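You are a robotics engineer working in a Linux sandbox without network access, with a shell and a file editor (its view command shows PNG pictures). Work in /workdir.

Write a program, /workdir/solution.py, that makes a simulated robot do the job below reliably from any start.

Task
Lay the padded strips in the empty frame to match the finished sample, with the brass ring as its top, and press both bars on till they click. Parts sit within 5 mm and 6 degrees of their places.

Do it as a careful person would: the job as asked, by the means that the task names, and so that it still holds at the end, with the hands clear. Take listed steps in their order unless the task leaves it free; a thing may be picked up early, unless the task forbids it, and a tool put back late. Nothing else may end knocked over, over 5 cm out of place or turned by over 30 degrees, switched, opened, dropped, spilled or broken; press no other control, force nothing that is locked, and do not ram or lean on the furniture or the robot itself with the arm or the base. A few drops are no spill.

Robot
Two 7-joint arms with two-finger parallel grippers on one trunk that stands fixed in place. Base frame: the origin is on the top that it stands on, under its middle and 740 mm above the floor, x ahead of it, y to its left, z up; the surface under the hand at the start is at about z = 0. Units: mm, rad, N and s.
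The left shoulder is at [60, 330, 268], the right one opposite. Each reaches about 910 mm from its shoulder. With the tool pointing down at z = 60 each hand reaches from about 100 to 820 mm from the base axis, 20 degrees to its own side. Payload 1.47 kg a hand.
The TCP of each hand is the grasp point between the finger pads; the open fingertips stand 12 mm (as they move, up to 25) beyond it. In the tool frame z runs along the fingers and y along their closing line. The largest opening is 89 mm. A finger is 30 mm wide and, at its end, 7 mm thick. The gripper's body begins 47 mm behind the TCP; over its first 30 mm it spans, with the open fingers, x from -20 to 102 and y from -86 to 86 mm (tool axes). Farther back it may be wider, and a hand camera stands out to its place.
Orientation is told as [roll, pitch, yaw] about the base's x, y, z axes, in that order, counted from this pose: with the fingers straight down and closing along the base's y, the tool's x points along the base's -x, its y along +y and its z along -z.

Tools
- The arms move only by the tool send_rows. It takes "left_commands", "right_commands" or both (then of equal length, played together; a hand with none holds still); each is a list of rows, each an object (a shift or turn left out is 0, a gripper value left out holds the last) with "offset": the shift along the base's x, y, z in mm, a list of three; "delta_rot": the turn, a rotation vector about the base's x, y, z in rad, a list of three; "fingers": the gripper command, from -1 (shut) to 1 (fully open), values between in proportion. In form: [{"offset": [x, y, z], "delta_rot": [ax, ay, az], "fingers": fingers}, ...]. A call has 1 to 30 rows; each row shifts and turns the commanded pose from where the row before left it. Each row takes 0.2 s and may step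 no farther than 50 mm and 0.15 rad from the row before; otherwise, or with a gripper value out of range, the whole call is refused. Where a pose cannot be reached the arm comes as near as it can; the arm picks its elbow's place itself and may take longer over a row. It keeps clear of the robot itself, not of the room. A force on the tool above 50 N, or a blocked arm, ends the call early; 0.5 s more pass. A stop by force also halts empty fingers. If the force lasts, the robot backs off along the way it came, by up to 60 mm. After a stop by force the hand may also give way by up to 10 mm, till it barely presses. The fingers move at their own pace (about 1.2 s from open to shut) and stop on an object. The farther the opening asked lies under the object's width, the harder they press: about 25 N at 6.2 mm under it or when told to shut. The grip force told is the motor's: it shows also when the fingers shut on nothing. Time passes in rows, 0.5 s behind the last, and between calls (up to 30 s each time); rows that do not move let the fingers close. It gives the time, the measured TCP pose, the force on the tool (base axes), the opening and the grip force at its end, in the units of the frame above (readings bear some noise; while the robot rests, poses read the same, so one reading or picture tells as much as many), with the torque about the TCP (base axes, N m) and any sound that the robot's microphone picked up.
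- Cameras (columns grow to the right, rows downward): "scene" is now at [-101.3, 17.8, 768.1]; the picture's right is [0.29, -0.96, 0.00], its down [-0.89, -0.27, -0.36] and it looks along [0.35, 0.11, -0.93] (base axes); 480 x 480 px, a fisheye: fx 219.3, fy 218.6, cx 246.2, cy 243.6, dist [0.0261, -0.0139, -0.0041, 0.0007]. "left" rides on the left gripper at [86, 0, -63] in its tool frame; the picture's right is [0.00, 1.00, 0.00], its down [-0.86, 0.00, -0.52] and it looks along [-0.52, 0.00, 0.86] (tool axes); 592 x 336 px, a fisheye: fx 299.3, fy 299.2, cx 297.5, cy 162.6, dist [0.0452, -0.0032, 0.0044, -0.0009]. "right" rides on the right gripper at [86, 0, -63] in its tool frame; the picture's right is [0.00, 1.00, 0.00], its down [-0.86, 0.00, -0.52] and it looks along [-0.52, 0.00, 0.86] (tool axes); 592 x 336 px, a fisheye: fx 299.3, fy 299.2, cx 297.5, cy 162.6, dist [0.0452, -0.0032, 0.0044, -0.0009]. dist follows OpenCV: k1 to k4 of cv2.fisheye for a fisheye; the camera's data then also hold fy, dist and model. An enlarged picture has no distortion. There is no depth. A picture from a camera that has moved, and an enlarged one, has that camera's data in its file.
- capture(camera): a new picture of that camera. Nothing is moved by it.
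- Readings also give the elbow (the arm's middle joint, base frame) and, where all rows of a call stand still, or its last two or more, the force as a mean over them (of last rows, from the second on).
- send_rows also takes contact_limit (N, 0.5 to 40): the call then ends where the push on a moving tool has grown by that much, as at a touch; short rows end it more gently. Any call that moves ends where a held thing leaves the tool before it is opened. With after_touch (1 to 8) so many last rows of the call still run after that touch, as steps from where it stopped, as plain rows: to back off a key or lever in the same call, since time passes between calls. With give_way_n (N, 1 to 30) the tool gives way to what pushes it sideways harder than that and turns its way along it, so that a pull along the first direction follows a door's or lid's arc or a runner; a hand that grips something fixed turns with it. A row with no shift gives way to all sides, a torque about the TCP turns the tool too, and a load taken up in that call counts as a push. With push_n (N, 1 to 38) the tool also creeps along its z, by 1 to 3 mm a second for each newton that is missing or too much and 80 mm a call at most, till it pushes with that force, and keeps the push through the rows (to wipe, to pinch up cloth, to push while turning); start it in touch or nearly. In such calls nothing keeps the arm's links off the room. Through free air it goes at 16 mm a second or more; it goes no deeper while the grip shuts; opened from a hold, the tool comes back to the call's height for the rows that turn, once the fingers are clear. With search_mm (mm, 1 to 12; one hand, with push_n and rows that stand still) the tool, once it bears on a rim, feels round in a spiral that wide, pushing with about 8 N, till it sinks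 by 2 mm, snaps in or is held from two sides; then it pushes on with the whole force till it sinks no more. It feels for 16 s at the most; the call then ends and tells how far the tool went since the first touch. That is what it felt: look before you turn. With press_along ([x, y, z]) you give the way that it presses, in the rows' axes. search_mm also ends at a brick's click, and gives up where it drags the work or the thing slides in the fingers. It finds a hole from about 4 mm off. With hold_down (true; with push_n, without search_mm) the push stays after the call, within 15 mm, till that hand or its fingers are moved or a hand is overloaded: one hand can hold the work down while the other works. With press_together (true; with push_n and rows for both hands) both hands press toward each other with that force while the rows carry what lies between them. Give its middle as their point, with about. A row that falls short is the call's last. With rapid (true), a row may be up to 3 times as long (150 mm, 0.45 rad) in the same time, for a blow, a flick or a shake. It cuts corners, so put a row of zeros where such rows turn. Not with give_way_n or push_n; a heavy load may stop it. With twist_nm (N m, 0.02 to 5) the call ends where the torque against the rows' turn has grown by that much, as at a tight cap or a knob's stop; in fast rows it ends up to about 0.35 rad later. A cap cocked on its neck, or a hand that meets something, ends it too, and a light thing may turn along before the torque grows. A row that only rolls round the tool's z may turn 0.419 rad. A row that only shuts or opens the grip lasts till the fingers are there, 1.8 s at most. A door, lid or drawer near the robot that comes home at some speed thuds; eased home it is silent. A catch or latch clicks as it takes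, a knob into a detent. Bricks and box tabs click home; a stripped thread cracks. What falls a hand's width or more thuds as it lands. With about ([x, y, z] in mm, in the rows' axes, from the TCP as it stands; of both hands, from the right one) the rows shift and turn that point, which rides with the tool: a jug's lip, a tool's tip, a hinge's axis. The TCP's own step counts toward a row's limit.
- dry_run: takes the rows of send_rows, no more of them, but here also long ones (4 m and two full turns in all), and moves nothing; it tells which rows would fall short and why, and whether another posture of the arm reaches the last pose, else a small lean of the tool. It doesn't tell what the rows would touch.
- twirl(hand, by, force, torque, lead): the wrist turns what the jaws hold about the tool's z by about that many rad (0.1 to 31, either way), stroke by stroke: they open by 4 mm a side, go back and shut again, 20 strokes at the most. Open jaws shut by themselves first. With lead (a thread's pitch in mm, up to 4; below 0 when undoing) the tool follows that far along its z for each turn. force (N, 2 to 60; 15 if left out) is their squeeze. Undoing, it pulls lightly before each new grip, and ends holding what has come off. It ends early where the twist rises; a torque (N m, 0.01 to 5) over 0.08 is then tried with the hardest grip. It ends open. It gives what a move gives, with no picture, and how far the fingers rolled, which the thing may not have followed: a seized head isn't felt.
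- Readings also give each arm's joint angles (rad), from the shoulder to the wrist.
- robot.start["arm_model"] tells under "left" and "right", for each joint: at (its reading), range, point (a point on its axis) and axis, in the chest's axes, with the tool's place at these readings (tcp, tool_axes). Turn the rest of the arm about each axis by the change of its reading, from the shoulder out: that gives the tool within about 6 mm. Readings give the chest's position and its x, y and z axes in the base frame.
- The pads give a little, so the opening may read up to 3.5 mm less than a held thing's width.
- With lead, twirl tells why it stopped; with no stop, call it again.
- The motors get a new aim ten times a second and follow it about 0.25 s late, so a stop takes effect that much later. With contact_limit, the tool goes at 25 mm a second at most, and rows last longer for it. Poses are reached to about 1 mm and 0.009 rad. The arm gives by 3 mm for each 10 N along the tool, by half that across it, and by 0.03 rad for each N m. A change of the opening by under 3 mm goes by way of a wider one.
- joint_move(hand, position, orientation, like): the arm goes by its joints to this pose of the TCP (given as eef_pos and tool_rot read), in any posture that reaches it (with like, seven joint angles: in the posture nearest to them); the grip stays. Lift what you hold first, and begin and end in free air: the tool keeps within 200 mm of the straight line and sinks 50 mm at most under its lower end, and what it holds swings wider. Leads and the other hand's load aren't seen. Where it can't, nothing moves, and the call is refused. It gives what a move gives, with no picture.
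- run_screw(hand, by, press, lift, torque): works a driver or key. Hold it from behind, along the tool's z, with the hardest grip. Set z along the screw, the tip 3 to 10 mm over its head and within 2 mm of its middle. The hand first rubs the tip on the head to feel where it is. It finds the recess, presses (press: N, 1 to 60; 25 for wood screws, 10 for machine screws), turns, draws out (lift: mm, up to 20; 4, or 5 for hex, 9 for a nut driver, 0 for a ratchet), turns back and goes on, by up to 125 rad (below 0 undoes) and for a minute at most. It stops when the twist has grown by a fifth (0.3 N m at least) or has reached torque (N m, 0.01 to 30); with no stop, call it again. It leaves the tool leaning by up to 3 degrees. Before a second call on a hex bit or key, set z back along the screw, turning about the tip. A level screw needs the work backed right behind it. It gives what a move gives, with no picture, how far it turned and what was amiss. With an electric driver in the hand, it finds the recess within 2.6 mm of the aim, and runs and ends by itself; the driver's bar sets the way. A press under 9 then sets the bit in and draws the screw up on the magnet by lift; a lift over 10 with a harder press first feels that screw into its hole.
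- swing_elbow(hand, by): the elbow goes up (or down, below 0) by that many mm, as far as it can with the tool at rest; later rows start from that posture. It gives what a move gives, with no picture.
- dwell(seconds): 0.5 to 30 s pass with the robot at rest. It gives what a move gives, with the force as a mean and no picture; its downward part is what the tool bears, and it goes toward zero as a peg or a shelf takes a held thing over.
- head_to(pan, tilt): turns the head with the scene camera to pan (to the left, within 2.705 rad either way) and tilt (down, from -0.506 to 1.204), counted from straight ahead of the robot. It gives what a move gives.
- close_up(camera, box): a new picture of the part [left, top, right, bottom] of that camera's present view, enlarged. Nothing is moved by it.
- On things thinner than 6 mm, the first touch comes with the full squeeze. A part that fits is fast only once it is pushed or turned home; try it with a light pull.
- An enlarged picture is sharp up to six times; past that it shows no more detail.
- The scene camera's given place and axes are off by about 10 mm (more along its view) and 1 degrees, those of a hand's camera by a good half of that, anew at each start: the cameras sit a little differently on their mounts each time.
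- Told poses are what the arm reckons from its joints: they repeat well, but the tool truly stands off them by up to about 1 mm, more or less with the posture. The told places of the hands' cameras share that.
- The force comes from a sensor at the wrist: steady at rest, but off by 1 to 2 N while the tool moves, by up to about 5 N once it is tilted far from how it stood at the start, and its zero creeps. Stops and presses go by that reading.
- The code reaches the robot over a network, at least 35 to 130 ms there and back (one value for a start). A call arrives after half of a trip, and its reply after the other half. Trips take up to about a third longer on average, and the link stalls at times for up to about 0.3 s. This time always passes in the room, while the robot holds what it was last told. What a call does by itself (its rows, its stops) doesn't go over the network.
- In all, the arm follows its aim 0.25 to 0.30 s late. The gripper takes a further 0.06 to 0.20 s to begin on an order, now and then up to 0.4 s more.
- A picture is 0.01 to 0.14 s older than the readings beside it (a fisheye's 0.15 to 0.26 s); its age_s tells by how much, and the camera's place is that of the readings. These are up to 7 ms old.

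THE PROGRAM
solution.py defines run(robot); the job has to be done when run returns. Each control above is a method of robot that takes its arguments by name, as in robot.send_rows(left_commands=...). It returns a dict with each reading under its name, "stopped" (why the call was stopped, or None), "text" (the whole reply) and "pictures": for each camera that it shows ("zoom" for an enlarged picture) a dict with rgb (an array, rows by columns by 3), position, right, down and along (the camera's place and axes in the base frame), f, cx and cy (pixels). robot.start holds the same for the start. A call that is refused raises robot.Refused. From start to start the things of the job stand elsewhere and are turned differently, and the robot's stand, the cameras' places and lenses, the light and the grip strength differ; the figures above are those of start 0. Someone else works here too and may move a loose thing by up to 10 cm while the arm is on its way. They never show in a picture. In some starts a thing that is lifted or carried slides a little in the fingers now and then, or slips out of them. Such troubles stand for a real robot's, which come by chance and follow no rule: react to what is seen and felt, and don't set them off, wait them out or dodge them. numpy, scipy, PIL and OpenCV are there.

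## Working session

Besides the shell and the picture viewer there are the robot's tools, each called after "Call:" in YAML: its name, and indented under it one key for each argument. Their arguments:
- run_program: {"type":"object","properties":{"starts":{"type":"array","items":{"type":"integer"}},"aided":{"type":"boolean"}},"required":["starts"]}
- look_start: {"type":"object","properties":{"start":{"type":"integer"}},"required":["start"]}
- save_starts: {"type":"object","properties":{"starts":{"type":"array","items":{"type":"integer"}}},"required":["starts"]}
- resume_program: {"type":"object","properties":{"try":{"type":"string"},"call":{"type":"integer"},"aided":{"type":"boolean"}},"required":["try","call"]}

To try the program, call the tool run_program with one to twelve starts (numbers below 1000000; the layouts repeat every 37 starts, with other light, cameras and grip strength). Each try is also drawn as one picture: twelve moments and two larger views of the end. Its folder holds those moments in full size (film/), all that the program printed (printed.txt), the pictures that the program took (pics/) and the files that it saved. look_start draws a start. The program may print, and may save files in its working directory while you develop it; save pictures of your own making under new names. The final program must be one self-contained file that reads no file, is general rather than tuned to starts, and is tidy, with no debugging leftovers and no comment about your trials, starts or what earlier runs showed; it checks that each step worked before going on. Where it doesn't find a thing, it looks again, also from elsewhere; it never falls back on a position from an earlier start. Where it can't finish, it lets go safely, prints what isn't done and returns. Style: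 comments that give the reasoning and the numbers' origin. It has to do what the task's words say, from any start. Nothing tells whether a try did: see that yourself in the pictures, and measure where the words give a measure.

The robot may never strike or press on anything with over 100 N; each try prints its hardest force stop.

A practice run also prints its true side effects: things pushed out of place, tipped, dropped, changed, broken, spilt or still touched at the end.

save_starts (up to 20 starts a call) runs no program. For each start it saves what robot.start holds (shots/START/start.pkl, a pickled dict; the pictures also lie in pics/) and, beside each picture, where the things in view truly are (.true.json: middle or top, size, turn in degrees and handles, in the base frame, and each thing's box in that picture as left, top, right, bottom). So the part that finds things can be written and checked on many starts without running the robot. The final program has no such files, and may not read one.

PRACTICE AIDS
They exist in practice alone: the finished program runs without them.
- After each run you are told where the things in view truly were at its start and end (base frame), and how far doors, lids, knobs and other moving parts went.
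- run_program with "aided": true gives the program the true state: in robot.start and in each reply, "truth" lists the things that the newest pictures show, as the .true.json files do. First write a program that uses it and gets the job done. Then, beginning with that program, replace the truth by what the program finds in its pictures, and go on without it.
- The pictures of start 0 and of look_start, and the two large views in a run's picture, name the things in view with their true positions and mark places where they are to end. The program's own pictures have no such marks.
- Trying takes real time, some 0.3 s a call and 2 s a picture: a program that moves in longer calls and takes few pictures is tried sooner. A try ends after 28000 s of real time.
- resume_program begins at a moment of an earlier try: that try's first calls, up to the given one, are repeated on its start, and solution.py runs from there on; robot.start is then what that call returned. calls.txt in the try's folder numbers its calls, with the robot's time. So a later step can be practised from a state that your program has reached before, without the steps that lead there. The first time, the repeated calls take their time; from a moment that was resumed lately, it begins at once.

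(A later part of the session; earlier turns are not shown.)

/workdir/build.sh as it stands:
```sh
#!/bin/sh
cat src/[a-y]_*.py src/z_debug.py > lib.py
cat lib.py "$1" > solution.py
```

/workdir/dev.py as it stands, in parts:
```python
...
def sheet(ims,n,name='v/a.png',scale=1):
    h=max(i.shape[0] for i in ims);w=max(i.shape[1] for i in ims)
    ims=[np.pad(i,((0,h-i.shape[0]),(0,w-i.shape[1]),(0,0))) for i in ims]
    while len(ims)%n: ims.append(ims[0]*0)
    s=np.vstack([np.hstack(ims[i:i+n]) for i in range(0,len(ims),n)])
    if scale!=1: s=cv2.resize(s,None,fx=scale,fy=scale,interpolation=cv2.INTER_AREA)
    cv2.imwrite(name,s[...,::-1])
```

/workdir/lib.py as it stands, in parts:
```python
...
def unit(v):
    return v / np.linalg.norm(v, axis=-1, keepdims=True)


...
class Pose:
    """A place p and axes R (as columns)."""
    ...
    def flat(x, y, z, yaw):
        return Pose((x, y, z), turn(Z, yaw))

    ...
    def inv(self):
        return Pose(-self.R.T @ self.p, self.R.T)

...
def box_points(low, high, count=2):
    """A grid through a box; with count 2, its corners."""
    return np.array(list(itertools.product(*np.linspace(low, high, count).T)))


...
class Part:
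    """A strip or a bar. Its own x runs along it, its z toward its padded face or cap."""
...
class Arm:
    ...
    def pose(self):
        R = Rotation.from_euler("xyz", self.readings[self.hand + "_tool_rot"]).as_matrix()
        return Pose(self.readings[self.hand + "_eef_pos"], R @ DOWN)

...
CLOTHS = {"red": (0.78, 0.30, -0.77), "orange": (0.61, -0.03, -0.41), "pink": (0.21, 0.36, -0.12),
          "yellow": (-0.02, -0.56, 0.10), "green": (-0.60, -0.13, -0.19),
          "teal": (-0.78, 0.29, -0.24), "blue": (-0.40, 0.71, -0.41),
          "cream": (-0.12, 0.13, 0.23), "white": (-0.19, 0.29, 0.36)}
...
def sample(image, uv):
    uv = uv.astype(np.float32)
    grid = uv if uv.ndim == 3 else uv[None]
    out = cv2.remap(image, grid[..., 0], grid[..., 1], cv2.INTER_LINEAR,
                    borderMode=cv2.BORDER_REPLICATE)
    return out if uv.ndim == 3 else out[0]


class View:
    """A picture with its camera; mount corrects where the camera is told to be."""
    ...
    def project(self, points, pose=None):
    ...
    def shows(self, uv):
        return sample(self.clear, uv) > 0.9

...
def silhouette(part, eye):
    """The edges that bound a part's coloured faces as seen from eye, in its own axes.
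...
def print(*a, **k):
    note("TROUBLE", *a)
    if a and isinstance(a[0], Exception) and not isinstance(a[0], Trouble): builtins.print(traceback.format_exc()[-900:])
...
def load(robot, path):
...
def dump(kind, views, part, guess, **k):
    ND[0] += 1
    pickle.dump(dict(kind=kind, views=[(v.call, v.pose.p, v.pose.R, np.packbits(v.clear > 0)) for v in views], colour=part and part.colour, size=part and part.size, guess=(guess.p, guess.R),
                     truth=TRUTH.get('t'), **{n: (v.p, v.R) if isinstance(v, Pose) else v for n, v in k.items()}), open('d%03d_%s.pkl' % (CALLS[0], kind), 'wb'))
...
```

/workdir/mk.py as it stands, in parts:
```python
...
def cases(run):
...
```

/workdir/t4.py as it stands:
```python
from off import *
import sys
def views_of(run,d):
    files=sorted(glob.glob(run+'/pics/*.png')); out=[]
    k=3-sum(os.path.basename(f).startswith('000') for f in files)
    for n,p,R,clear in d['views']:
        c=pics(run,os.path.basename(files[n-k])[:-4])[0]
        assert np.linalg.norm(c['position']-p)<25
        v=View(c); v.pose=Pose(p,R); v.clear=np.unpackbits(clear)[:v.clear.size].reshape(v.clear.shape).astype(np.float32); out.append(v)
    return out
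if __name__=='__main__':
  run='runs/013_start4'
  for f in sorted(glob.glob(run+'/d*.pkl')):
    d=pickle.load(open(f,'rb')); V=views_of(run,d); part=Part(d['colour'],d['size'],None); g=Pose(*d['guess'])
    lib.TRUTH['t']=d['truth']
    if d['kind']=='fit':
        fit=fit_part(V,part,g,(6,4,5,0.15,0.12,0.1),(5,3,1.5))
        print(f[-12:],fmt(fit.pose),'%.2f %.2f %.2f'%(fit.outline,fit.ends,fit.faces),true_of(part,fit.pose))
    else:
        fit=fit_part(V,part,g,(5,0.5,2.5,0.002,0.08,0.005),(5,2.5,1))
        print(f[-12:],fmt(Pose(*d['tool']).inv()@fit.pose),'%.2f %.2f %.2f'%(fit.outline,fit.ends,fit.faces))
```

```bash
cd /workdir && cat src/d_chart.py src/f_run.py src/z_debug.py r1.py; cat mk.py off.py dev.py; nproc
```

```text
@dataclass
class Blob:
    """A patch of one colour on a chart, taken as a rectangle."""
    pose: Pose
    length: float
    cut: bool     # it runs into ground that wasn't seen, so it may be longer
    view: View


class Chart:
    """Views laid flat at the height of the parts' tops and classed by colour."""

    CELL, HEIGHT = 2.5, 16.0

    def __init__(self, views, low, high):
        xs, ys = (np.arange(a, b, self.CELL) for a, b in zip(low, high))
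        self.points = np.stack([*np.meshgrid(xs, ys, indexing="ij"),
                                np.full((len(xs), len(ys)), self.HEIGHT)], -1)
        self.views, self.source = views, np.zeros(self.points.shape[:2], int)
        self.like, best = {}, np.full(self.source.shape, np.inf)
        # Each view has its own exposure, so they are classed first and joined afterward.
        for i, view in enumerate(views):
            uv = view.project(self.points)
            off_middle = np.linalg.norm(uv / view.clear.shape[::-1] - 0.5, axis=-1)
            take = view.shows(uv) & (off_middle < best)
            best[take], self.source[take] = off_middle[take], i
            for name, like in self.classed(sample(view.colour, uv), view.shows(uv)).items():
                self.like[name] = np.where(take, like, self.like.get(name, np.float32(0)))
        self.seen = best < np.inf

    def classed(self, colour, seen):
        # Shadows are taken out by the brightness of the wood within about 50 mm.
        wood = (classify(colour)["wood"] > 0.9) * seen.astype(np.float32)
        colour[..., 2] -= (cv2.GaussianBlur(wood * colour[..., 2], (0, 0), 20)
                           / (cv2.GaussianBlur(wood, (0, 0), 20) + 0.02))
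        like = classify(colour)
        # Pale cloth differs from felt, trays and walls only in being narrow: it is either
        # brighter than what lies on both sides of it, or it has wood on both sides.
        bare = cv2.morphologyEx(like["wood"], cv2.MORPH_OPEN, self.disc(8))
        brighter, on_wood = (cv2.morphologyEx(np.where(seen, image, 1).astype(np.float32),
                                              cv2.MORPH_TOPHAT, self.disc(20))
                             for image in (colour[..., 2], 1 - bare))
        pale = like["white"] + like.pop("cream")
        like["white"] = np.maximum(pale * (brighter > 0.1), (pale + like["tray"]) * (on_wood > 0.5))
        # Warm light on a wall can come nearer to wood than to any other colour, but not this near.
        like["table"] = np.float32(np.hypot(colour[..., 0], colour[..., 1]) < 0.075)
        return like

    def disc(self, radius):
        return cv2.getStructuringElement(cv2.MORPH_ELLIPSE, (2 * int(radius / self.CELL) + 1,) * 2)

    def within(self, pose, half, margin=0.0):
        return box_distance(pose.inv()(self.points)[..., :2], -half[:2], half[:2]) < margin

    def blobs(self, colour, allowed):
        """The patches of that colour in the allowed cells that are large enough for a part."""
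        mask = ((self.like[colour] > 0.4) & allowed).astype(np.uint8)
        # Where two colours meet, their blend makes a thin line of a third; opening drops it.
        mask = cv2.morphologyEx(cv2.medianBlur(mask, 3), cv2.MORPH_OPEN, self.disc(5))
        count, label = cv2.connectedComponents(mask)
        rim = cv2.dilate((~self.seen).astype(np.uint8), self.disc(6)) > 0
        found = []
        for cells in (np.argwhere(label == i) for i in range(1, count)):
            while len(cells) * self.CELL ** 2 > 300:
                xy = self.points[tuple(cells.T)][:, :2].astype(np.float32)
                own = np.ones(len(xy), bool)
                if min(cv2.minAreaRect(xy)[1]) > 65:
                    own = self.fullest_band(xy)
                (x, y), (a, b), angle = cv2.minAreaRect(xy[own])
                pose = Pose.flat(x, y, self.HEIGHT, np.radians(angle + 90 * (b > a)))
                view = self.views[np.bincount(self.source[tuple(cells[own].T)]).argmax()]
                # Seen at a slant, a part's end face adds to its length.
                sight = pose.inv()(view.pose.p)
                length = max(a, b) - 0.6 * HIGH * abs(sight[0] / sight[2])
                if own.sum() * self.CELL ** 2 > 300:
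                    found.append(Blob(pose, length, rim[tuple(cells[own].T)].sum() > 5, view))
                cells = cells[~own]
        return found

    @staticmethod
    def fullest_band(xy):
        """Of parts that touch, the longest: the points in the fullest straight band of 40 mm."""
        bands = []
        for angle in np.arange(0, np.pi, 0.05):
            across = xy @ (np.cos(angle), np.sin(angle))
            middles = np.arange(across.min(), across.max(), 4)
            bands.append(max(np.abs(across - middles[:, None]) < 20, key=np.sum))
        return max(bands, key=np.sum)

    def find_frame(self):
        """The brown square with the brass ring outside one side; its y points to the ring."""
        brown = self.like["brown"] - 0.3 * self.seen.astype(np.float32)
        grid = np.arange(-130, 130.1, self.CELL)
        grid = np.stack([*np.meshgrid(grid, grid, indexing="ij"), np.zeros((len(grid),) * 2)], -1)
        best = (0.35, None)
        for yaw in np.arange(0, np.pi / 2, 0.045):
            out = np.abs(np.abs(grid @ turn(Z, yaw)).max(-1) - (INNER + OUTER) / 2)
            kernel = (out < 7) / (out < 7).sum() - 0.5 * ((out > 12) & (out < 20)) / (out < 8).sum()
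            match = cv2.filter2D(brown, -1, kernel, borderType=cv2.BORDER_CONSTANT)
            if match.max() > best[0]:
                best = (match.max(), Pose.flat(*self.points.reshape(-1, 3)[match.argmax(), :2], 0, yaw))
        if best[1] is None:
            return None
        turns = [best[1] @ Pose.flat(0, 0, 0, k * np.pi / 2) for k in range(4)]
        brass = [self.like["yellow"][self.within(t @ Pose(Y * RING), np.array([16, 16]))].sum()
                 for t in turns]
        return turns[np.argmax(brass)], max(brass) > 2 * sorted(brass)[-2] + 8

    def find_walls(self):
        """Whatever borders the table behind and at its sides, as three boxes."""
        top = cv2.morphologyEx(cv2.medianBlur(self.like["table"], 5), cv2.MORPH_OPEN, self.disc(18)) > 0
        # Nearer the robot a wooden floor shows beside the table, so only its far half counts.
        xy = self.points[top & (self.points[..., 0] > 480)][:, :2]
        # Each edge is the median of the outermost points in bands of 20 mm across it.
        def edge(across, along):
            bands = (along // 20).astype(int)
            return np.array([(along[bands == b].mean(), across[bands == b].max())
                             for b in np.unique(bands)]).T
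        along, far = edge(*xy.T)
        table = Pose.flat(0, 0, 0, -np.arctan(theilslopes(far, along)[0]))
        x, y = (xy @ table.R[:2, :2]).T
        far, left, right = (np.median(edge(*way)[1]) for way in ((x, y), (y, x), (-y, x)))
        return [(table, (far, -3e3, -1e3), (3e3, 3e3, 3e3)),
                (table, (-3e3, -3e3, -1e3), (3e3, -right, 3e3)),
                (table, (250, left, -1e3), (3e3, 3e3, 3e3))]


def frame_edges(view, frame, reach, covered=()):
    """Matches the rails' upper edges that stand out against what lies beyond them.

    Their lower edges are left out, as shadows blur those; so are the sides that a bar covers.
    """
    # Brown is redder than the line on which wood, felt and trays lie, and darker than wood.
    redness = view.colour[..., 0] + 0.65 * view.colour[..., 1]
    odds = np.clip((redness - 0.06) / 0.018 - 3 * (view.colour[..., 2] + 0.25), -30, 30)
    like = ((redness < 0.33) / (1 + np.exp(-odds))).astype(np.float32)
    eye, rows = frame.inv()(view.pose.p), []
    for out in (X, -X, Y, -Y):
        along = np.cross(Z, out)
        for t in np.arange(-88, 89, 4):
            by_peg_or_ring = out[1] and (abs(abs(t) - PEG_ALONG) < 7 or abs(t) < 19)
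            if by_peg_or_ring or out[1] in covered:
                continue
            if eye @ out < OUTER:
                rows.append((OUTER * out + t * along + RAIL * Z, along, -out))
            if eye @ out > INNER:
                rows.append((INNER * out + t * along + RAIL * Z, along, out))
    return Edges(view, like, frame, *np.array(rows).transpose(1, 0, 2),
                 max(2.0, reach * view.pixels_per_mm(frame.p)))


def slid(frame, by):
    return frame @ Pose.flat(by[0], by[1], 0, by[2])


def fit_frame(view, guess, covered=()):
    """The frame's pose from one view, or None unless rails that run both ways bear it out."""
    x = np.zeros(3)
    for reach in (7, 3, 1.5):
        match = frame_edges(view, slid(guess, x), reach, covered)
        if len(match.points) < 25:
            return None
        x = solve(lambda y: match.misses(slid(guess, y)), x, (4, 4, 0.04))
    close = match.points[np.abs(match.misses(slid(guess, x))) < 1.2]
    on_sides = np.abs(close[:, 0]) > 90
    if min(on_sides.sum(), (~on_sides).sum()) < 12 or len(close) < 0.4 * len(match.tried):
        return None
    return slid(guess, x)


def fit_mount(views, guess):
    """A hand camera's true place and the frame's pose, from views of the frame from all round.

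    An error in the mount turns with the hand while the frame stays, which tells the two apart.
    Gives None unless all views agree, as they won't if the frame was moved between them.
    """
    x = np.zeros(9)
    for reach in (12, 8, 5, 2.5, 1.5):
        for view in views:
            view.pose = view.told.nudged(x[:6])
        matches = [frame_edges(view, slid(guess, x[6:]), reach) for view in views]
        if min(len(m.points) for m in matches) < 15:
            return None
        x = solve(lambda y: np.concatenate([m.misses(slid(guess, y[6:]), m.view.told.nudged(y[:6]))
                                            for m in matches]),
                  x, (8, 8, 8, 0.02, 0.02, 0.02, 20, 20, 0.1), rounds=4, noise=0.3)
    frame = slid(guess, x[6:])
    agree = min(m.support(frame, m.view.told.nudged(x[:6])) for m in matches) > 0.5
    return (x[:6], frame) if agree else None


# ---------------------------------------------------------------------------- the sample

def cabin():
    """The log cabin's 17 places as (round, x, y, length, runs along x), in laying order.

    Each round is an L of a short and a long strip; they go round the middle on alternate
    corners. The order works from the corner at (+x, -y) to the opposite one, so that each
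    piece can be slid toward +x and -y against others or the rails.
    """
    inward, outward = [], []
    for k in range(4):
        side, off = SQUARE + 2 * WIDE * k, (SQUARE + WIDE) / 2 + WIDE * k
        inward = [(2 * k + 1, WIDE / 2, -off, side + WIDE, True),
                  (2 * k + 1, off, 0, side, False)] + inward
        outward += [(2 * k + 2, -off, -WIDE / 2, side + WIDE, False),
                    (2 * k + 2, 0, off, side + 2 * WIDE, True)]
    return inward + [(0, 0, 0, SQUARE, True)] + outward


# The eight ways in which that pattern can lie in a square: turned and mirrored.
LAYS = [turn(Z, k * np.pi / 2).round() @ mirror
        for mirror in (np.eye(3), np.array([[0, -1, 0], [-1, 0, 0], [0, 0, 1]])) for k in range(4)]


def find_sample(view):
    """The pixel around which the most cloth colours lie close together."""
    like = classify(view.colour)
    size = int(130 * view.f[0] / 950)
    strong = [c for c in CLOTHS if c not in ("white", "cream")]
    spread = sum(np.sqrt(cv2.blur(((like[c] > 0.6) * view.clear).astype(np.float32), (size, size))
                         .clip(0, 0.1)) for c in strong)
    spread = cv2.GaussianBlur(spread, (0, 0), size / 4)
    return np.array(np.unravel_index(spread.argmax(), spread.shape)[::-1], float)


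def read_sample(view):
    """From an enlarged picture: the sample's pose, how its pattern lies, each round's colour."""
    points, rounds = [], []
    for n, x, y, length, along_x in cabin():
        for t, s in itertools.product(np.arange(5, length - 4, 11) - length / 2, (-6, 0, 6)):
            points.append((x + t, y + s, 0) if along_x else (x + s, y + t, 0))
            rounds.append(n)
    # The bars hide the outer half of the outermost strips.
    keep = np.abs(points).max(1) < 85
    points, rounds = np.array(points)[keep], np.array(rounds)[keep]
    members = np.eye(9)[rounds].T / np.bincount(rounds)[:, None]
    smooth = cv2.GaussianBlur(view.colour * np.float32([1, 1, 0.5]), (0, 0), 2)
    # It leans back on its easel and faces the robot, its middle about 135 mm up.
    ray = view.pose.R @ (*(find_sample(view) - view.centre) / view.f, 1)
    start = Pose(view.pose.p + ray * (135 - view.pose.p[2]) / ray[2],
                 turn(Y, 0.45) @ np.array([-Y, Z, -X]).T)
    steps = np.array([10, 10, 40, 0.1, 0.1, 0.03])

    def unevenness(x, lay):
        colours = sample(smooth, view.project(start.nudged(x * steps)(points @ lay.T)))
        return (members @ (colours - (members @ colours)[rounds]) ** 2).sum() + 1e-3 * x[2:] @ x[2:]

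    # A pattern and its mirror image have the same colours, so four lays are tried here.
    tries = [(np.array([a, b, 0, 0, 0, 0]), k) for k in range(4)
             for a, b in itertools.product(np.arange(-3.5, 3.6, 0.7), repeat=2)]
    x, k = min(tries, key=lambda t: unevenness(t[0], LAYS[t[1]]))
    best = minimize(unevenness, x, (LAYS[k],), "Powell", options={"xtol": 0.02, "ftol": 1e-3})
    pose = start.nudged(best.x * steps)
    colours = members @ sample(view.colour, view.project(pose(points @ LAYS[k].T)))
    # Leaning toward the light, the sample is brighter or darker than the table as a whole.
    colours[:, 2] += np.mean([c[2] for c in CLOTHS.values()]) - colours[:, 2].mean()
    cost = np.array([colour_cost(colours, known) for known in CLOTHS.values()]).T
    names = [list(CLOTHS)[i] for i in linear_sum_assignment(cost)[1]]

    def seam_darkness(lay):
        """Where each round's two strips would meet, how much darker it is than just beside."""
        dark = []
        for n, x, y, length, along_x in cabin():
            if 0 < n < 8 and not along_x:
                end = y + length / 2 * (1 if n % 2 == 0 else -1)
                grid = box_points((x - 5, end - 5, 0), (x + 5, end + 5, 0), 11)[::11]
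                light = sample(view.colour, view.project(pose(grid @ lay.T)))[:, 2]
                light = light.reshape(11, 11).mean(0)
                dark.append(np.median(light) - light.min())
        return np.median(dark)

    lay = max((LAYS[k], LAYS[k + 4]), key=seam_darkness)
    return (pose, lay, names) if best.fun < 0.15 else None


def run(robot):
    job = Job(robot)
    job.work()
    job.leave()
    if not job.ready:
        print("Not done: the sample or the frame couldn't be made out, so nothing was laid.")
    elif job.left_over():
        print("Not done:", ", ".join(map(str, job.left_over())))
    else:
        print("All strips are laid and both bars are on.")

import time, pickle, os
T0 = time.time()
JOB = None
def fmt(v):
    if isinstance(v, Pose):
        R = v.R @ DOWN if v.R[2, 2] < -0.3 else v.R
        return "<%s|%s>" % (" ".join("%.1f" % x for x in v.p), " ".join("%.3f" % x for x in Rotation.from_matrix(R).as_euler("xyz")))
    if isinstance(v, np.ndarray): return "[%s]" % " ".join("%.4g" % round(x, 3 if np.abs(v).max() < 0.2 else 1) for x in v.ravel())
    if isinstance(v, (float, np.floating)): return "%.2f" % v
    return str(v)
import builtins, traceback
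def print(*a, **k):
    note("TROUBLE", *a)
    if a and isinstance(a[0], Exception) and not isinstance(a[0], Trouble): builtins.print(traceback.format_exc()[-900:])
def note(*a, **k):
    builtins.print("%4.0f" % (JOB.readings["time"] if JOB else 0), "#%d" % CALLS[0], *map(fmt, a), *("%s=%s" % (n, fmt(v)) for n, v in k.items()), flush=True)
CALLS = [0]
class Spy:
    def __init__(s, robot): s._r = robot; s.start = robot.start; s.Refused = robot.Refused
    def __getattr__(s, name):
        f = getattr(s._r, name)
        def g(**k):
            CALLS[0] += 1
            r = f(**k)
            if name in ('capture', 'close_up'):
                TRUTH['n'] = TRUTH.get('n', 2) + 1
                if 'truth' in r: TRUTH['t'] = r['truth']
            extra = [l for l in r['text'].split('\n') if not (l.startswith(('left_', 'right_', 'chest', 'head', 'time')) or 'joints allow' in l or l.startswith('stops so far'))]
            extra = [e for e in extra if 'changed by as much' not in e]
            if name in ('send_rows', 'joint_move') and extra: note('   ', name, [e[:18] if 'changed by as much' in e else e[:150] for e in extra])
            return r
        return g
def save(job, name):
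    r = job.robot; job.robot = None
    for a in job.arms: a.robot = None
    ch = job.chart; v = ch.views; ch.views = []; like = ch.like; ch.like = {'wood': like['wood']}
    pts = ch.points; ch.points = pts.astype(np.float32)
    def plain(o):
        if isinstance(o, Pose): return ('Pose', o.p, o.R)
        if isinstance(o, (list, tuple)): return type(o)(plain(x) for x in o)
        return o
    st = dict(frame=plain(job.frame), sample=plain(job.sample), lay=job.lay, furniture=plain(job.furniture), scene_mount=job.scene_mount,
              parts=[(p.colour, p.size, plain(p.slot), plain(p.pose), p.done) for p in job.parts],
              arms=[(a.mount, a.tip_error, plain(a.aim)) for a in job.arms], call=CALLS[0],
              start={k: v for k, v in r.start.items() if k != 'pictures'}, wood=(like['wood'] * 255).astype(np.uint8), seen=ch.seen)
    pickle.dump(st, open(name + '.pkl', 'wb'))
    ch.views = v; ch.like = like; ch.points = pts
    job.robot = r
    for a in job.arms: a.robot = r
def load(robot, path):
    st = pickle.load(open(path, 'rb'))
    def rich(o):
        if isinstance(o, tuple) and len(o) == 3 and isinstance(o[0], str): return Pose(o[1], o[2])
        if isinstance(o, (list, tuple)): return type(o)(rich(x) for x in o)
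        return o
    now = robot.start; robot.start = {**st['start'], **{k: v for k, v in now.items() if k != 'arm_model'}}
    job = Job(robot); job.frame = rich(st['frame']); job.sample = rich(st['sample']); job.lay = st['lay']; job.furniture[:] = rich(st['furniture']); job.scene_mount = st['scene_mount']
    for c, size, slot, pose, done in st['parts']:
        p = Part(c, BAR if c == 'brown' else size, rich(slot)); p.pose = rich(pose); p.done = done; job.parts.append(p)
        if p.is_bar: p.slot = Pose((0, np.sign(p.slot.p[1]) * PEG_ACROSS, RAIL + BAR[2] / 2))
    for a, (m, t, aim) in zip(job.arms, st['arms']): a.mount, a.tip_error, a.aim = m, t, rich(aim)
    ch = Chart.__new__(Chart); xs, ys = np.arange(-40, 820, 2.5), np.arange(-1020, 1020, 2.5)
    ch.points = np.stack([*np.meshgrid(xs, ys, indexing='ij'), np.full((len(xs), len(ys)), 16.)], -1); ch.like = {'wood': st['wood'] / np.float32(255)}; ch.seen = st['seen']; ch.views = []
    job.ready = True; job.chart = ch; CALLS[0] = st['call']
    return job
TRUTH = {}
def true_of(part, pose):
    T = [t for t in TRUTH.get('t', []) if abs(t['size'][0] - part.size[0]) < 3 or part.is_bar]
    if not T: return None
    t = min(T, key=lambda t: np.linalg.norm(t['centre'] - pose.p))
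    return "%s,%s,%s" % (t['centre'], t['yaw'], t['tilt'])
ND = [0]
def dump(kind, views, part, guess, **k):
    ND[0] += 1
    pickle.dump(dict(kind=kind, views=[(v.call, v.pose.p, v.pose.R, np.packbits(v.clear > 0)) for v in views], colour=part and part.colour, size=part and part.size, guess=(guess.p, guess.R),
                     truth=TRUTH.get('t'), **{n: (v.p, v.R) if isinstance(v, Pose) else v for n, v in k.items()}), open('d%03d_%s.pkl' % (CALLS[0], kind), 'wb'))
_vi = View.__init__
def _init(s, picture, *a):
    _vi(s, picture, *a); s.call = TRUTH.get('n')
View.__init__ = _init

def peek(arm, part):
    if 'truth' in arm.robot.start:
        arm.robot.capture(camera=arm.hand)
        note('peek', arm.pose, arm.opening, arm.force, true_of(part, arm.pose))


def run(robot):
    global JOB
    job = JOB = Job(Spy(robot))
    job.work()
    job.leave()
    note("END", *job.left_over(), real=time.time() - T0)
    builtins.print('\n' * 3000)
# collect the benchmark cases
from off import *
import json
def cases(run):
    files=sorted(glob.glob(run+'/pics/*.json')); J=[json.load(open(f)) for f in files]
    base=sum(os.path.basename(f).startswith('000') for f in files)
    out=[]
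    for f in sorted(glob.glob(run+'/d*_fit.pkl')):
        try: d=pickle.load(open(f,'rb'))
        except Exception as e: continue
        V=[]
        for n,p,R,clear in d['views']:
            i=n-(3-base)
            if i>=len(J) or np.linalg.norm(np.array(J[i]['position'])-p)>25: V=None; break
            V.append((files[i][:-5],p,R,clear))
        if not V: continue
        g=d['guess'][0]; T=None; other=None
        for t in d['truth'] or []:
            if 'frame' in t['name']: continue
            if np.linalg.norm((np.array(t['centre'])-g)[:2])<32:
                if colour_of(t)==d['colour'] and abs(t['size'][0]-d['size'][0])<3: T=t
                elif colour_of(t)==d['colour']: other=t
        c=dict(run=run,call=int(os.path.basename(f)[1:].split('_')[0]),views=V,colour=d['colour'],size=d['size'],guess=d['guess'],T=T,other=other,all=d['truth'])
        if out and out[-1]['views'][0][0]==V[0][0]: c['guess']=out[-1]['guess']; out[-1]=c
        else: out.append(c)
    return out
C=[]
for run in sorted(glob.glob('runs/0[123]*')):
    if os.path.exists(run+'/prep.pkl'):
        c=cases(run); C+=c
        if c: print(run[5:],len(c),sum(x['T'] is not None for x in c),end='; ')
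pickle.dump(C,open('cases.pkl','wb'))
print(len(C)); print(C[-40]['T'])
import collections
print(collections.Counter((c['T']['tilt']) for c in C if c['T']))
print(collections.Counter((c['colour'],c['T'] is not None) for c in C))
from lib import *
from dev import *
import lib
CAM=Pose((86,0,-63),np.array([[0,1,0],[-0.857,0,-0.515],[-0.515,0,0.857]]).T)
def hv(run,n,w,st=None):
    st=st or pickle.load(open(f'{run}/prep.pkl','rb'))
    p=pics(run,'%03d_*'%n)[0]; h=0 if 'left' in p['file'] else 1
    v=View(p,st['arms'][h][0]); tool=v.told@CAM.inv(); y,tip=w/2,fingertip(w)
    for s, (x, thick, back) in itertools.product((1, -1), ((16, 9, -1), (16, 19, 16),(18, 30, 36), (20, 45, 52))):
        v.block_box(tool, (-x, s * (y - 0.5), -45), (x, s * (y + thick), tip - back))
    v.tool=tool
    return v
def draw(v,part,pose,like=False,size=400):
    P,A,I,O=silhouette(part,pose.inv()(v.pose.p)); L=own_colours(v,part,pose)
    m=Edges(v,L,pose,P,A,I,max(2,1.5*v.pixels_per_mm(pose.p)))
    im=v.rgb.astype(np.uint8) if not like else np.dstack([L*255]*3).astype(np.uint8)
    uv=v.project(pose(O)); lo=np.maximum(uv.min(0)-20,0).astype(int); hi=np.minimum(uv.max(0)+20,im.shape[1::-1]).astype(int)
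    if (hi-lo).min()<5: return np.zeros((10,10,3),np.uint8)
    k=size/(hi-lo).max(); im=cv2.resize(im[lo[1]:hi[1],lo[0]:hi[0]],None,fx=k,fy=k,interpolation=cv2.INTER_CUBIC)
    f=lambda u:tuple(((u-lo+0.5)*k).astype(int).tolist())
    for u in v.project(pose(P)): cv2.circle(im,f(u),1,(255,0,0),-1)
    for u in m.found: cv2.circle(im,f(u),1,(0,255,0),-1)
    return im
print=builtins.print
import json,glob,os,cv2,numpy as np,pickle
def pics(d,pat='*'):
    out=[]
    for f in sorted(glob.glob(f'{d}/pics/{pat}.png')):
        c=json.load(open(f[:-4]+'.json')); c={k:(np.array(v) if isinstance(v,list) else v) for k,v in c.items()}
        c['rgb']=cv2.imread(f)[...,::-1].copy(); c['file']=os.path.basename(f); out.append(c)
    return out
def truth(s):
    T={}
    for c in ['scene','left','right']:
        for x in json.load(open(f'shots/{s%37}/pics/000_{c}.true.json'))['things']: T[(x['name'],tuple(x['centre']))]=x
    return list(T.values())
COL={32:'yellow',52:None,72:None}
def colour_of(t):
    L=int(t['size'][0]); n=t['name']
    if 'square' in n: return 'red'
    if 'frame' in n: return None
    short={32:'yellow',52:'green',72:'cream',92:'orange',112:'pink',132:'blue',152:'white',172:'teal'}
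    long={52:'yellow',72:'green',92:'cream',112:'orange',132:'pink',152:'blue',172:'white',192:'teal'}
    return short[L] if 'short' in n else long[L]
def sheet(ims,n,name='v/a.png',scale=1):
    h=max(i.shape[0] for i in ims);w=max(i.shape[1] for i in ims)
    ims=[np.pad(i,((0,h-i.shape[0]),(0,w-i.shape[1]),(0,0))) for i in ims]
    while len(ims)%n: ims.append(ims[0]*0)
    s=np.vstack([np.hstack(ims[i:i+n]) for i in range(0,len(ims),n)])
    if scale!=1: s=cv2.resize(s,None,fx=scale,fy=scale,interpolation=cv2.INTER_AREA)
    cv2.imwrite(name,s[...,::-1])
2
```

```bash
cd /workdir && ./build.sh r1.py && python - <<'E'
import pickle,numpy as np,collections
C=pickle.load(open('cases.pkl','rb'))
for i in (100,190,462,501,503,559): 
    c=C[i]; print(i,c['run'],c['call'],c['colour'],c['size'],len(c['views']),c['T'],c['other'] and c['other']['name'])
print(collections.Counter(len(c['views']) for c in C))
print(collections.Counter(c['run'] for c in C))
E
cat t16.py | head -40; cat sh.py
```

```text
100 runs/023_start29 491 blue [152.  20.  18.] 2 {'name': 'long padded strip', 'centre': [235.0, -411.0, 17.0], 'size': [152.0, 20.0, 18.0], 'yaw': 39.0, 'tilt': 0, 'foot_top_z': [8.0, 26.0]} None
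190 runs/024_start2 485 blue [132.  20.  18.] 3 {'name': 'short padded strip', 'centre': [436.0, -102.0, 24.0], 'size': [132.0, 20.0, 18.0], 'yaw': 175.0, 'tilt': 53, 'foot_top_z': [5.0, 43.0]} None
462 runs/028_start53 83 white [172.  20.  18.] 2 None short padded strip
501 runs/028_start54 577 blue [132.  20.  18.] 2 {'name': 'short padded strip', 'centre': [624.0, -470.0, 9.0], 'size': [132.0, 20.0, 18.0], 'yaw': 157.0, 'tilt': 180, 'foot_top_z': [0.0, 18.0]} None
503 runs/028_start54 622 blue [132.  20.  18.] 2 None long padded strip
559 runs/028_start60 649 teal [172.  20.  18.] 2 None long padded strip
Counter({2: 488, 3: 93})
Counter({'runs/028_start60': 45, 'runs/024_start27': 42, 'runs/024_start2': 32, 'runs/028_start54': 32, 'runs/028_start45': 31, 'runs/024_start0': 27, 'runs/028_start41': 27, 'runs/028_start40': 26, 'runs/028_start51': 26, 'runs/028_start57': 26, 'runs/024_start29': 24, 'runs/028_start50': 24, 'runs/023_start29': 23, 'runs/023_start4': 23, 'runs/028_start38': 22, 'runs/028_start48': 21, 'runs/028_start53': 17, 'runs/018_start1': 16, 'runs/019_start1': 16, 'runs/019_start4': 16, 'runs/023_start0': 16, 'runs/024_start18': 15, 'runs/024_start26': 9, 'runs/023_start2': 8, 'runs/013_start4': 6, 'runs/018_start0': 5, 'runs/028_start47': 4, 'runs/017_start1': 2})
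from t4 import *
import json
def views_res(run,d):
    out=[]
    files=sorted(glob.glob(run+'/pics/*.json'))
    for n,p,R,clear in d['views']:
        best=min(files,key=lambda f:np.linalg.norm(np.array(json.load(open(f))['position'])-p)+0.01*abs(int(os.path.basename(f)[:3])-d.get('call',0)))
        c=pics(run,os.path.basename(best)[:-5])[0]
        v=View(c); v.pose=Pose(p,R); v.clear=np.unpackbits(clear)[:v.clear.size].reshape(v.clear.shape).astype(np.float32); v.file=best; out.append(v)
    return out
if __name__=='__main__':
    ims=[]
    for f in sys.argv[1:]:
        run=os.path.dirname(f); d=pickle.load(open(f,'rb')); d['call']=int(os.path.basename(f)[1:4])+50; V=views_res(run,d)
        for v in V:
            print(v.file)
            im=v.rgb.copy(); im[v.clear==0]=im[v.clear==0]*0.7+(70,0,0); ims.append(im.clip(0,255).astype(np.uint8))
    sheet(ims,2)
import sys,glob,os
from PIL import Image, ImageDraw
run=sys.argv[1]
files=sorted(glob.glob(f'runs/{run}/pics/*.png'))
sel=[f for n in sys.argv[2:] for f in files if int(os.path.basename(f).split('_')[0])==int(n)]
ims=[Image.open(f).convert('RGB') for f in sel]
W=max(m.size[0] for m in ims);H=max(m.size[1] for m in ims)
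c=2 if len(ims)>1 else 1
s=Image.new('RGB',(c*W,((len(ims)+c-1)//c)*H))
for i,m in enumerate(ims):
    ImageDraw.Draw(m).text((3,3),os.path.basename(sel[i]),fill='red'); s.paste(m,((i%c)*W,(i//c)*H))
s.save('v/a.png')
```

```bash
cd /workdir && cat > bm.py <<'E'
# benchmark helpers
from off import *
import json,sys
C=pickle.load(open('cases.pkl','rb'))
def pic(f):
    c=json.load(open(f+'.json')); c={k:(np.array(v) if isinstance(v,list) else v) for k,v in c.items()}
    c['rgb']=cv2.imread(f+'.png')[...,::-1].copy(); return c
def views_of(c):
    out=[]
    for f,p,R,clear in c['views']:
        v=View(pic(f)); v.pose=Pose(p,R); v.clear=np.unpackbits(clear)[:v.clear.size].reshape(v.clear.shape).astype(np.float32); v.file=f; out.append(v)
    return out
def part_of(c): return Part(c['colour'],c['size'],None)
def overlay(v,part=None,pose=None,col=(255,0,0),im=None):
    if im is None:
        im=v.rgb.copy(); im[v.clear==0]=im[v.clear==0]*0.7+(50,0,0); im=im.clip(0,255).astype(np.uint8).copy()
    if pose is not None:
        O=silhouette(part,pose.inv()(v.pose.p))[3]
        for u in v.project(pose(O)): cv2.circle(im,tuple(u.round().astype(int).tolist()),0,col,-1)
    return im
if __name__=='__main__':
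    ims=[]
    for i in map(int,sys.argv[1:]):
        c=C[i]; print(i,c['run'],c['call'],c['colour'],c['size'][0],c['T'] and (c['T']['centre'],c['T']['yaw'],c['T']['tilt']),c['other'] and c['other']['size'][0])
        V=views_of(c); row=[overlay(v,part_of(c),Pose(*c['guess'])) for v in V]
        ims+=row+[row[0]*0]*(3-len(row))
    sheet(ims,3)
E
python - <<'E'
import pickle,numpy as np,collections
C=pickle.load(open('/workdir/cases.pkl','rb'))
for i,c in enumerate(C):
    if c['run'][-2:] in ('45','53','54','60'): print(i,c['run'][-2:],c['call'],c['colour'],int(c['size'][0]),len(c['views']),c['T'] and c['T']['tilt'],c['other'] and 'TWIN',end=' | ')
E
```

```text
355 45 70 white 172 2 0 None | 356 45 98 white 152 3 0 None | 357 45 114 white 152 3 0 None | 358 45 129 white 152 3 0 None | 359 45 145 white 152 2 0 None | 360 45 171 pink 132 2 None None | 361 45 178 pink 132 2 0 None | 362 45 202 pink 112 2 0 None | 363 45 243 cream 92 2 0 None | 364 45 273 cream 72 3 90 None | 365 45 306 cream 72 2 0 None | 366 45 340 yellow 52 3 90 None | 367 45 366 yellow 52 2 0 None | 368 45 393 yellow 32 3 90 None | 369 45 418 yellow 32 2 0 None | 370 45 449 red 32 2 0 None | 371 45 460 red 32 2 0 None | 372 45 471 red 32 2 0 None | 373 45 500 red 32 2 0 None | 374 45 522 red 32 2 0 None | 375 45 533 red 32 2 0 None | 376 45 571 red 32 2 0 None | 377 45 609 red 32 2 0 None | 378 45 637 red 32 2 0 None | 379 45 656 red 32 2 0 None | 380 45 675 red 32 2 0 None | 381 45 694 red 32 2 0 None | 382 45 713 red 32 2 0 None | 383 45 732 red 32 2 0 None | 384 45 751 red 32 2 0 None | 385 45 770 red 32 2 0 None | 461 53 71 white 172 3 0 None | 462 53 83 white 172 2 None TWIN | 463 53 126 white 152 3 None None | 464 53 160 white 152 3 None TWIN | 465 53 167 white 152 2 None None | 466 53 175 white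 152 2 None None | 467 53 182 white 152 2 None None | 468 53 192 white 152 3 None TWIN | 469 53 221 white 152 3 None None | 470 53 241 white 152 3 None TWIN | 471 53 280 white 152 2 None TWIN | 472 53 308 white 152 2 None TWIN | 473 53 322 white 152 3 None TWIN | 474 53 350 white 152 2 None TWIN | 475 53 388 white 152 3 None TWIN | 476 53 406 white 152 3 None TWIN | 477 53 430 white 152 2 None TWIN | 478 54 70 white 172 2 0 None | 479 54 97 white 152 2 0 None | 480 54 126 pink 132 2 0 None | 481 54 148 pink 112 2 0 None | 482 54 177 cream 92 2 90 None | 483 54 189 cream 92 3 90 None | 484 54 208 cream 92 2 None None | 485 54 215 cream 92 2 0 None | 486 54 243 cream 72 2 0 None | 487 54 275 yellow 52 2 0 None | 488 54 299 yellow 32 2 0 None | 489 54 324 red 32 2 0 None | 490 54 345 green 52 2 0 None | 491 54 379 green 72 2 None None | 492 54 398 green 72 2 None None | 493 54 427 orange 92 2 0 None | 494 54 453 orange 112 2 None None | 495 54 478 blue 132 2 0 None | 496 54 494 blue 132 2 90 None | 497 54 506 blue 132 3 90 None | 498 54 518 blue 132 3 90 None | 499 54 534 blue 132 3 90 None | 500 54 558 blue 132 3 None None | 501 54 577 blue 132 2 180 None | 502 54 584 blue 132 2 180 None | 503 54 622 blue 132 2 None TWIN | 504 54 656 blue 132 2 None None | 505 54 669 blue 132 3 None TWIN | 506 54 707 blue 132 2 None None | 507 54 716 blue 132 2 None None | 508 54 728 blue 132 2 None TWIN | 509 54 747 blue 132 3 None TWIN | 536 60 70 white 172 2 5 None | 537 60 92 white 172 2 0 None | 538 60 125 white 152 2 17 None | 539 60 151 pink 132 2 0 None | 540 60 179 pink 112 2 0 None | 541 60 201 cream 92 2 0 None | 542 60 230 cream 72 3 90 None | 543 60 245 cream 72 3 90 None | 544 60 267 cream 72 2 0 None | 545 60 298 yellow 52 2 0 None | 546 60 329 yellow 32 2 0 None | 547 60 351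 yellow 32 2 0 None | 548 60 371 yellow 32 3 0 None | 549 60 395 yellow 32 2 0 None | 550 60 425 red 32 2 0 None | 551 60 454 green 52 2 0 None | 552 60 478 green 72 2 None None | 553 60 501 orange 92 2 0 None | 554 60 522 orange 92 2 0 None | 555 60 548 orange 112 2 None None | 556 60 577 blue 132 2 0 None | 557 60 598 blue 132 2 0 None | 558 60 624 blue 152 2 0 None | 559 60 649 teal 172 2 None TWIN | 560 60 689 teal 172 2 None TWIN | 561 60 695 teal 172 2 None TWIN | 562 60 701 teal 172 2 None TWIN | 563 60 707 teal 172 2 None TWIN | 564 60 713 teal 172 2 None TWIN | 565 60 719 teal 172 2 None TWIN | 566 60 725 teal 172 2 None TWIN | 567 60 731 teal 172 2 None TWIN | 568 60 737 teal 172 2 None TWIN | 569 60 743 teal 172 2 None TWIN | 570 60 749 teal 172 2 None TWIN | 571 60 755 teal 172 2 None TWIN | 572 60 761 teal 172 2 None TWIN | 573 60 767 teal 172 2 None TWIN | 574 60 773 teal 172 2 None TWIN | 575 60 779 teal 172 2 None TWIN | 576 60 785 teal 172 2 None TWIN | 577 60 791 teal 172 2 None TWIN | 578 60 797 teal 172 2 None TWIN | 579 60 803 teal 172 2 None TWIN | 580 60 809 teal 172 2 None TWIN | 
```

```bash
cd /workdir && python bm.py 356 462 559 497
```

```text
356 runs/028_start45 98 white 152.0 ([382.0, 415.0, 17.0], 96.0, 0) None
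462 runs/028_start53 83 white 172.0 None 152.0
559 runs/028_start60 649 teal 172.0 None 192.0
497 runs/028_start54 506 blue 132.0 ([385.0, -294.0, 10.0], -179.0, 90) None
```

View /workdir/v/a.png

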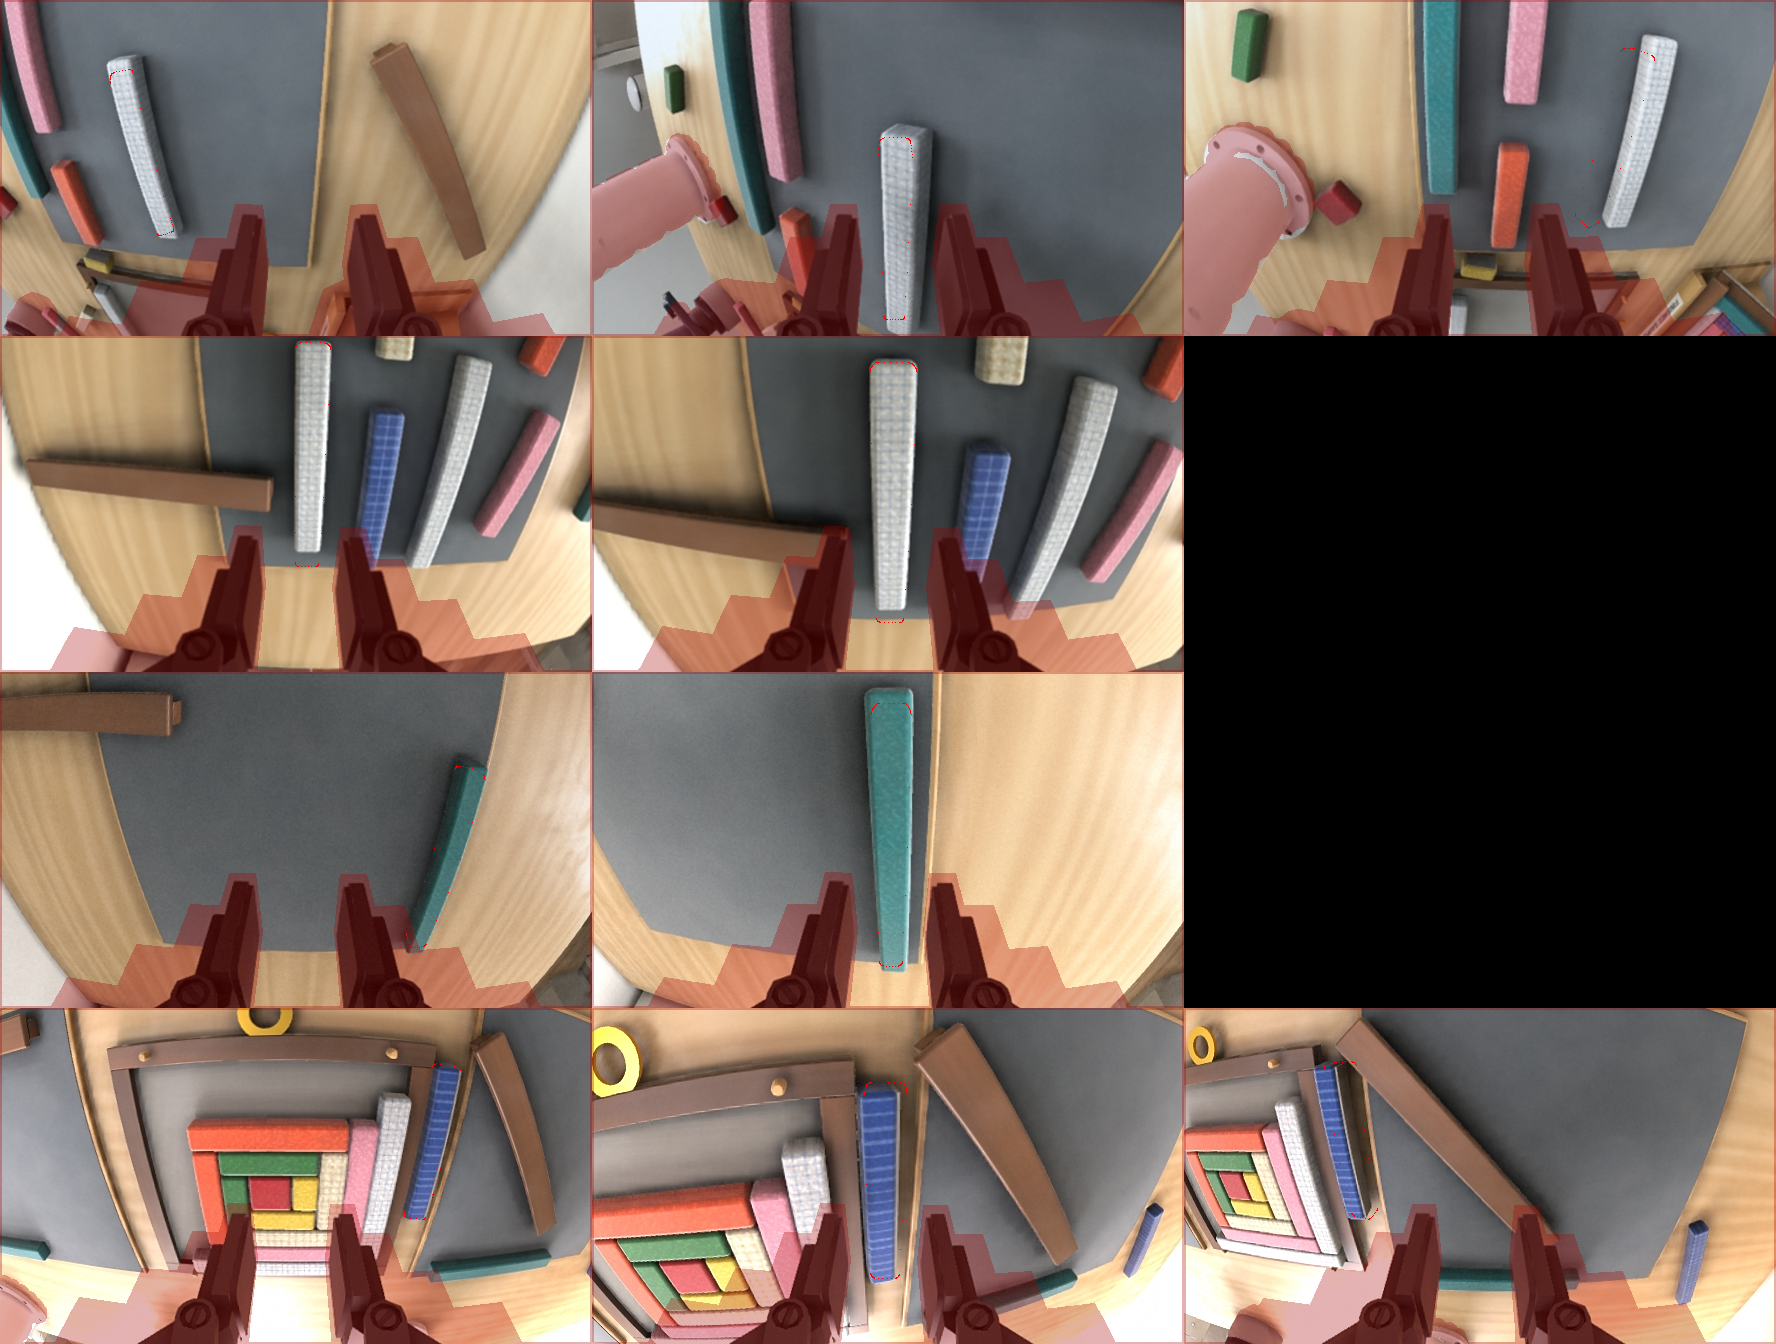

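```bash
cd /workdir && cat > b0.py <<'E'
# reference poses: the old fit started from the truth; statistics of faces
from bm import *
from multiprocessing import Pool
def ref(i):
    c=C[i]; T=c['T']
    if not T or T['tilt']!=0: return None
    V=views_of(c); part=part_of(c)
    g=Pose.flat(*T['centre'],np.radians(T['yaw']))
    out=[]
    for v in V:
        eye=g.inv()(v.pose.p); h=part.half
        top=box_points((4-h[0],4-h[1],h[2]),(h[0]-4,h[1]-4,h[2]),8)[::8]
        uv=v.project(g(top)); ok=v.shows(uv)
        if ok.sum()<10: continue
        t=sample(v.colour,uv)[ok]
        s=np.sign(eye[1]); side=box_points((4-h[0],s*h[1],-3),(h[0]-4,s*h[1],3),8).reshape(8,8,8,3)[:,0].reshape(-1,3)
        facing=s*unit(eye-side)[:,1].mean()
        uv=v.project(g(side)); ok=v.shows(uv)
        sd=sample(v.colour,uv)[ok] if facing>0.3 and ok.sum()>10 else None
        s=np.sign(eye[0]); end=box_points((s*h[0],-5,-3),(s*h[0],5,3),5)[:25]
        facing=s*unit(eye-end)[:,0].mean()
        uv=v.project(g(end)); ok=v.shows(uv)
        en=sample(v.colour,uv)[ok] if facing>0.25 and ok.sum()>10 else None
        out.append((c['colour'],i,np.median(t,0),t.std(0),None if sd is None else np.median(sd,0),None if en is None else np.median(en,0)))
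    return out
with Pool(2) as p: R=sum([r for r in p.map(ref,range(len(C))) if r],[])
pickle.dump(R,open('faces.pkl','wb'))
np.set_printoptions(precision=2,suppress=True,linewidth=200)
for col in CLOTHS:
    r=[x for x in R if x[0]==col]; t=np.array([x[2] for x in r])
    print(col,len(r),'palette',CLOTHS[col],'top',np.percentile(t,[2,50,98],axis=0).T.tolist() and np.percentile(t,[2,50,98],axis=0).T.ravel(),'sd',np.median([x[3] for x in r],0))
    for k,n in ((4,'side'),(5,'end')):
        d=np.array([x[k]-x[2] for x in r if x[k] is not None])
        if len(d): print('    ',n,len(d),np.percentile(d,[3,50,97],axis=0).T.ravel())
import matplotlib
E
time python b0.py
```

```text
red 70 palette (0.78, 0.3, -0.77) top [ 0.26  0.77  0.9   0.22  0.26  0.32 -1.33 -0.87 -0.36] sd [0.05 0.01 0.09]
     side 33 [-0.59 -0.42 -0.2  -0.15 -0.1  -0.02 -0.85 -0.29  0.24]
     end 54 [-0.53 -0.27  0.79 -0.17 -0.11 -0.02 -1.52 -0.35  0.33]
orange 50 palette (0.61, -0.03, -0.41) top [ 0.47  0.61  0.66 -0.11 -0.03  0.06 -0.75 -0.5  -0.29] sd [0.04 0.03 0.06]
     side 24 [-0.34 -0.24 -0.15  0.05  0.13  0.19 -0.66 -0.39  0.23]
     end 21 [-0.52 -0.32  0.13 -0.07  0.13  0.24 -0.8  -0.29  0.34]
pink 107 palette (0.21, 0.36, -0.12) top [ 0.15  0.21  0.24  0.29  0.33  0.37 -0.39 -0.15  0.09] sd [0.02 0.01 0.06]
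     side 50 [-0.11 -0.05  0.01 -0.17 -0.06 -0.02 -0.95 -0.48  0.06]
     end 11 [-0.09  0.02  0.16 -0.25 -0.08 -0.05 -0.9  -0.61 -0.23]
yellow 97 palette (-0.02, -0.56, 0.1) top [-0.06 -0.02 -0.   -0.61 -0.55 -0.31 -0.06  0.08  0.25] sd [0.01 0.04 0.04]
     side 48 [-0.05  0.03  0.13 -0.45  0.32  0.46 -0.89 -0.67 -0.17]
     end 90 [-0.06  0.01  0.12 -0.07  0.33  0.56 -1.11 -0.64  0.21]
green 47 palette (-0.6, -0.13, -0.19) top [-0.63 -0.6  -0.52 -0.19 -0.15 -0.1  -0.45 -0.34 -0.17] sd [0.03 0.03 0.05]
     side 22 [ 0.26  0.33  0.4   0.05  0.1   0.17 -0.92 -0.62  0.06]
     end 46 [ 0.21  0.38  0.56  0.07  0.18  0.25 -0.73 -0.33  0.3 ]
teal 42 palette (-0.78, 0.29, -0.24) top [-0.73 -0.7  -0.55  0.22  0.27  0.29 -0.46 -0.26 -0.11] sd [0.1  0.01 0.07]
     side 21 [ 0.25  0.33  0.5  -0.14 -0.05 -0.01 -0.8  -0.66  0.2 ]
     end 2 [ 0.11  0.12  0.12 -0.02 -0.02 -0.02 -0.03 -0.01  0.01]
blue 66 palette (-0.4, 0.71, -0.41) top [-0.39 -0.36 -0.28  0.58  0.67  0.72 -0.68 -0.52 -0.3 ] sd [0.04 0.06 0.12]
     side 33 [ 0.11  0.17  0.26 -0.42 -0.24 -0.16 -0.78 -0.46  0.38]
     end 10 [ 0.06  0.13  0.28 -0.4  -0.16 -0.05 -0.65 -0.32  0.06]
cream 89 palette (-0.12, 0.13, 0.23) top [-0.13 -0.11 -0.09  0.08  0.11  0.15 -0.02  0.15  0.3 ] sd [0.01 0.02 0.06]
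     side 41 [-0.02  0.02  0.11 -0.13 -0.    0.07 -1.05 -0.68  0.1 ]
     end 54 [-0.02  0.03  0.11 -0.11  0.    0.07 -1.13 -0.57  0.13]
white 177 palette (-0.19, 0.29, 0.36) top [-0.19 -0.18 -0.16  0.23  0.27  0.29  0.04  0.2   0.32] sd [0.01 0.01 0.06]
     side 82 [-0.04  0.02  0.1  -0.09 -0.03  0.08 -1.29 -0.83  0.07]
     end 19 [-0.04  0.01  0.11 -0.14 -0.02  0.05 -1.39 -0.58 -0.33]Traceback (most recent call last):
  File "/workdir/b0.py", line 35, in <module>
    import matplotlib
ModuleNotFoundError: No module named 'matplotlib'

real	0m6.030s
user	0m8.969s
sys	0m1.882s
```

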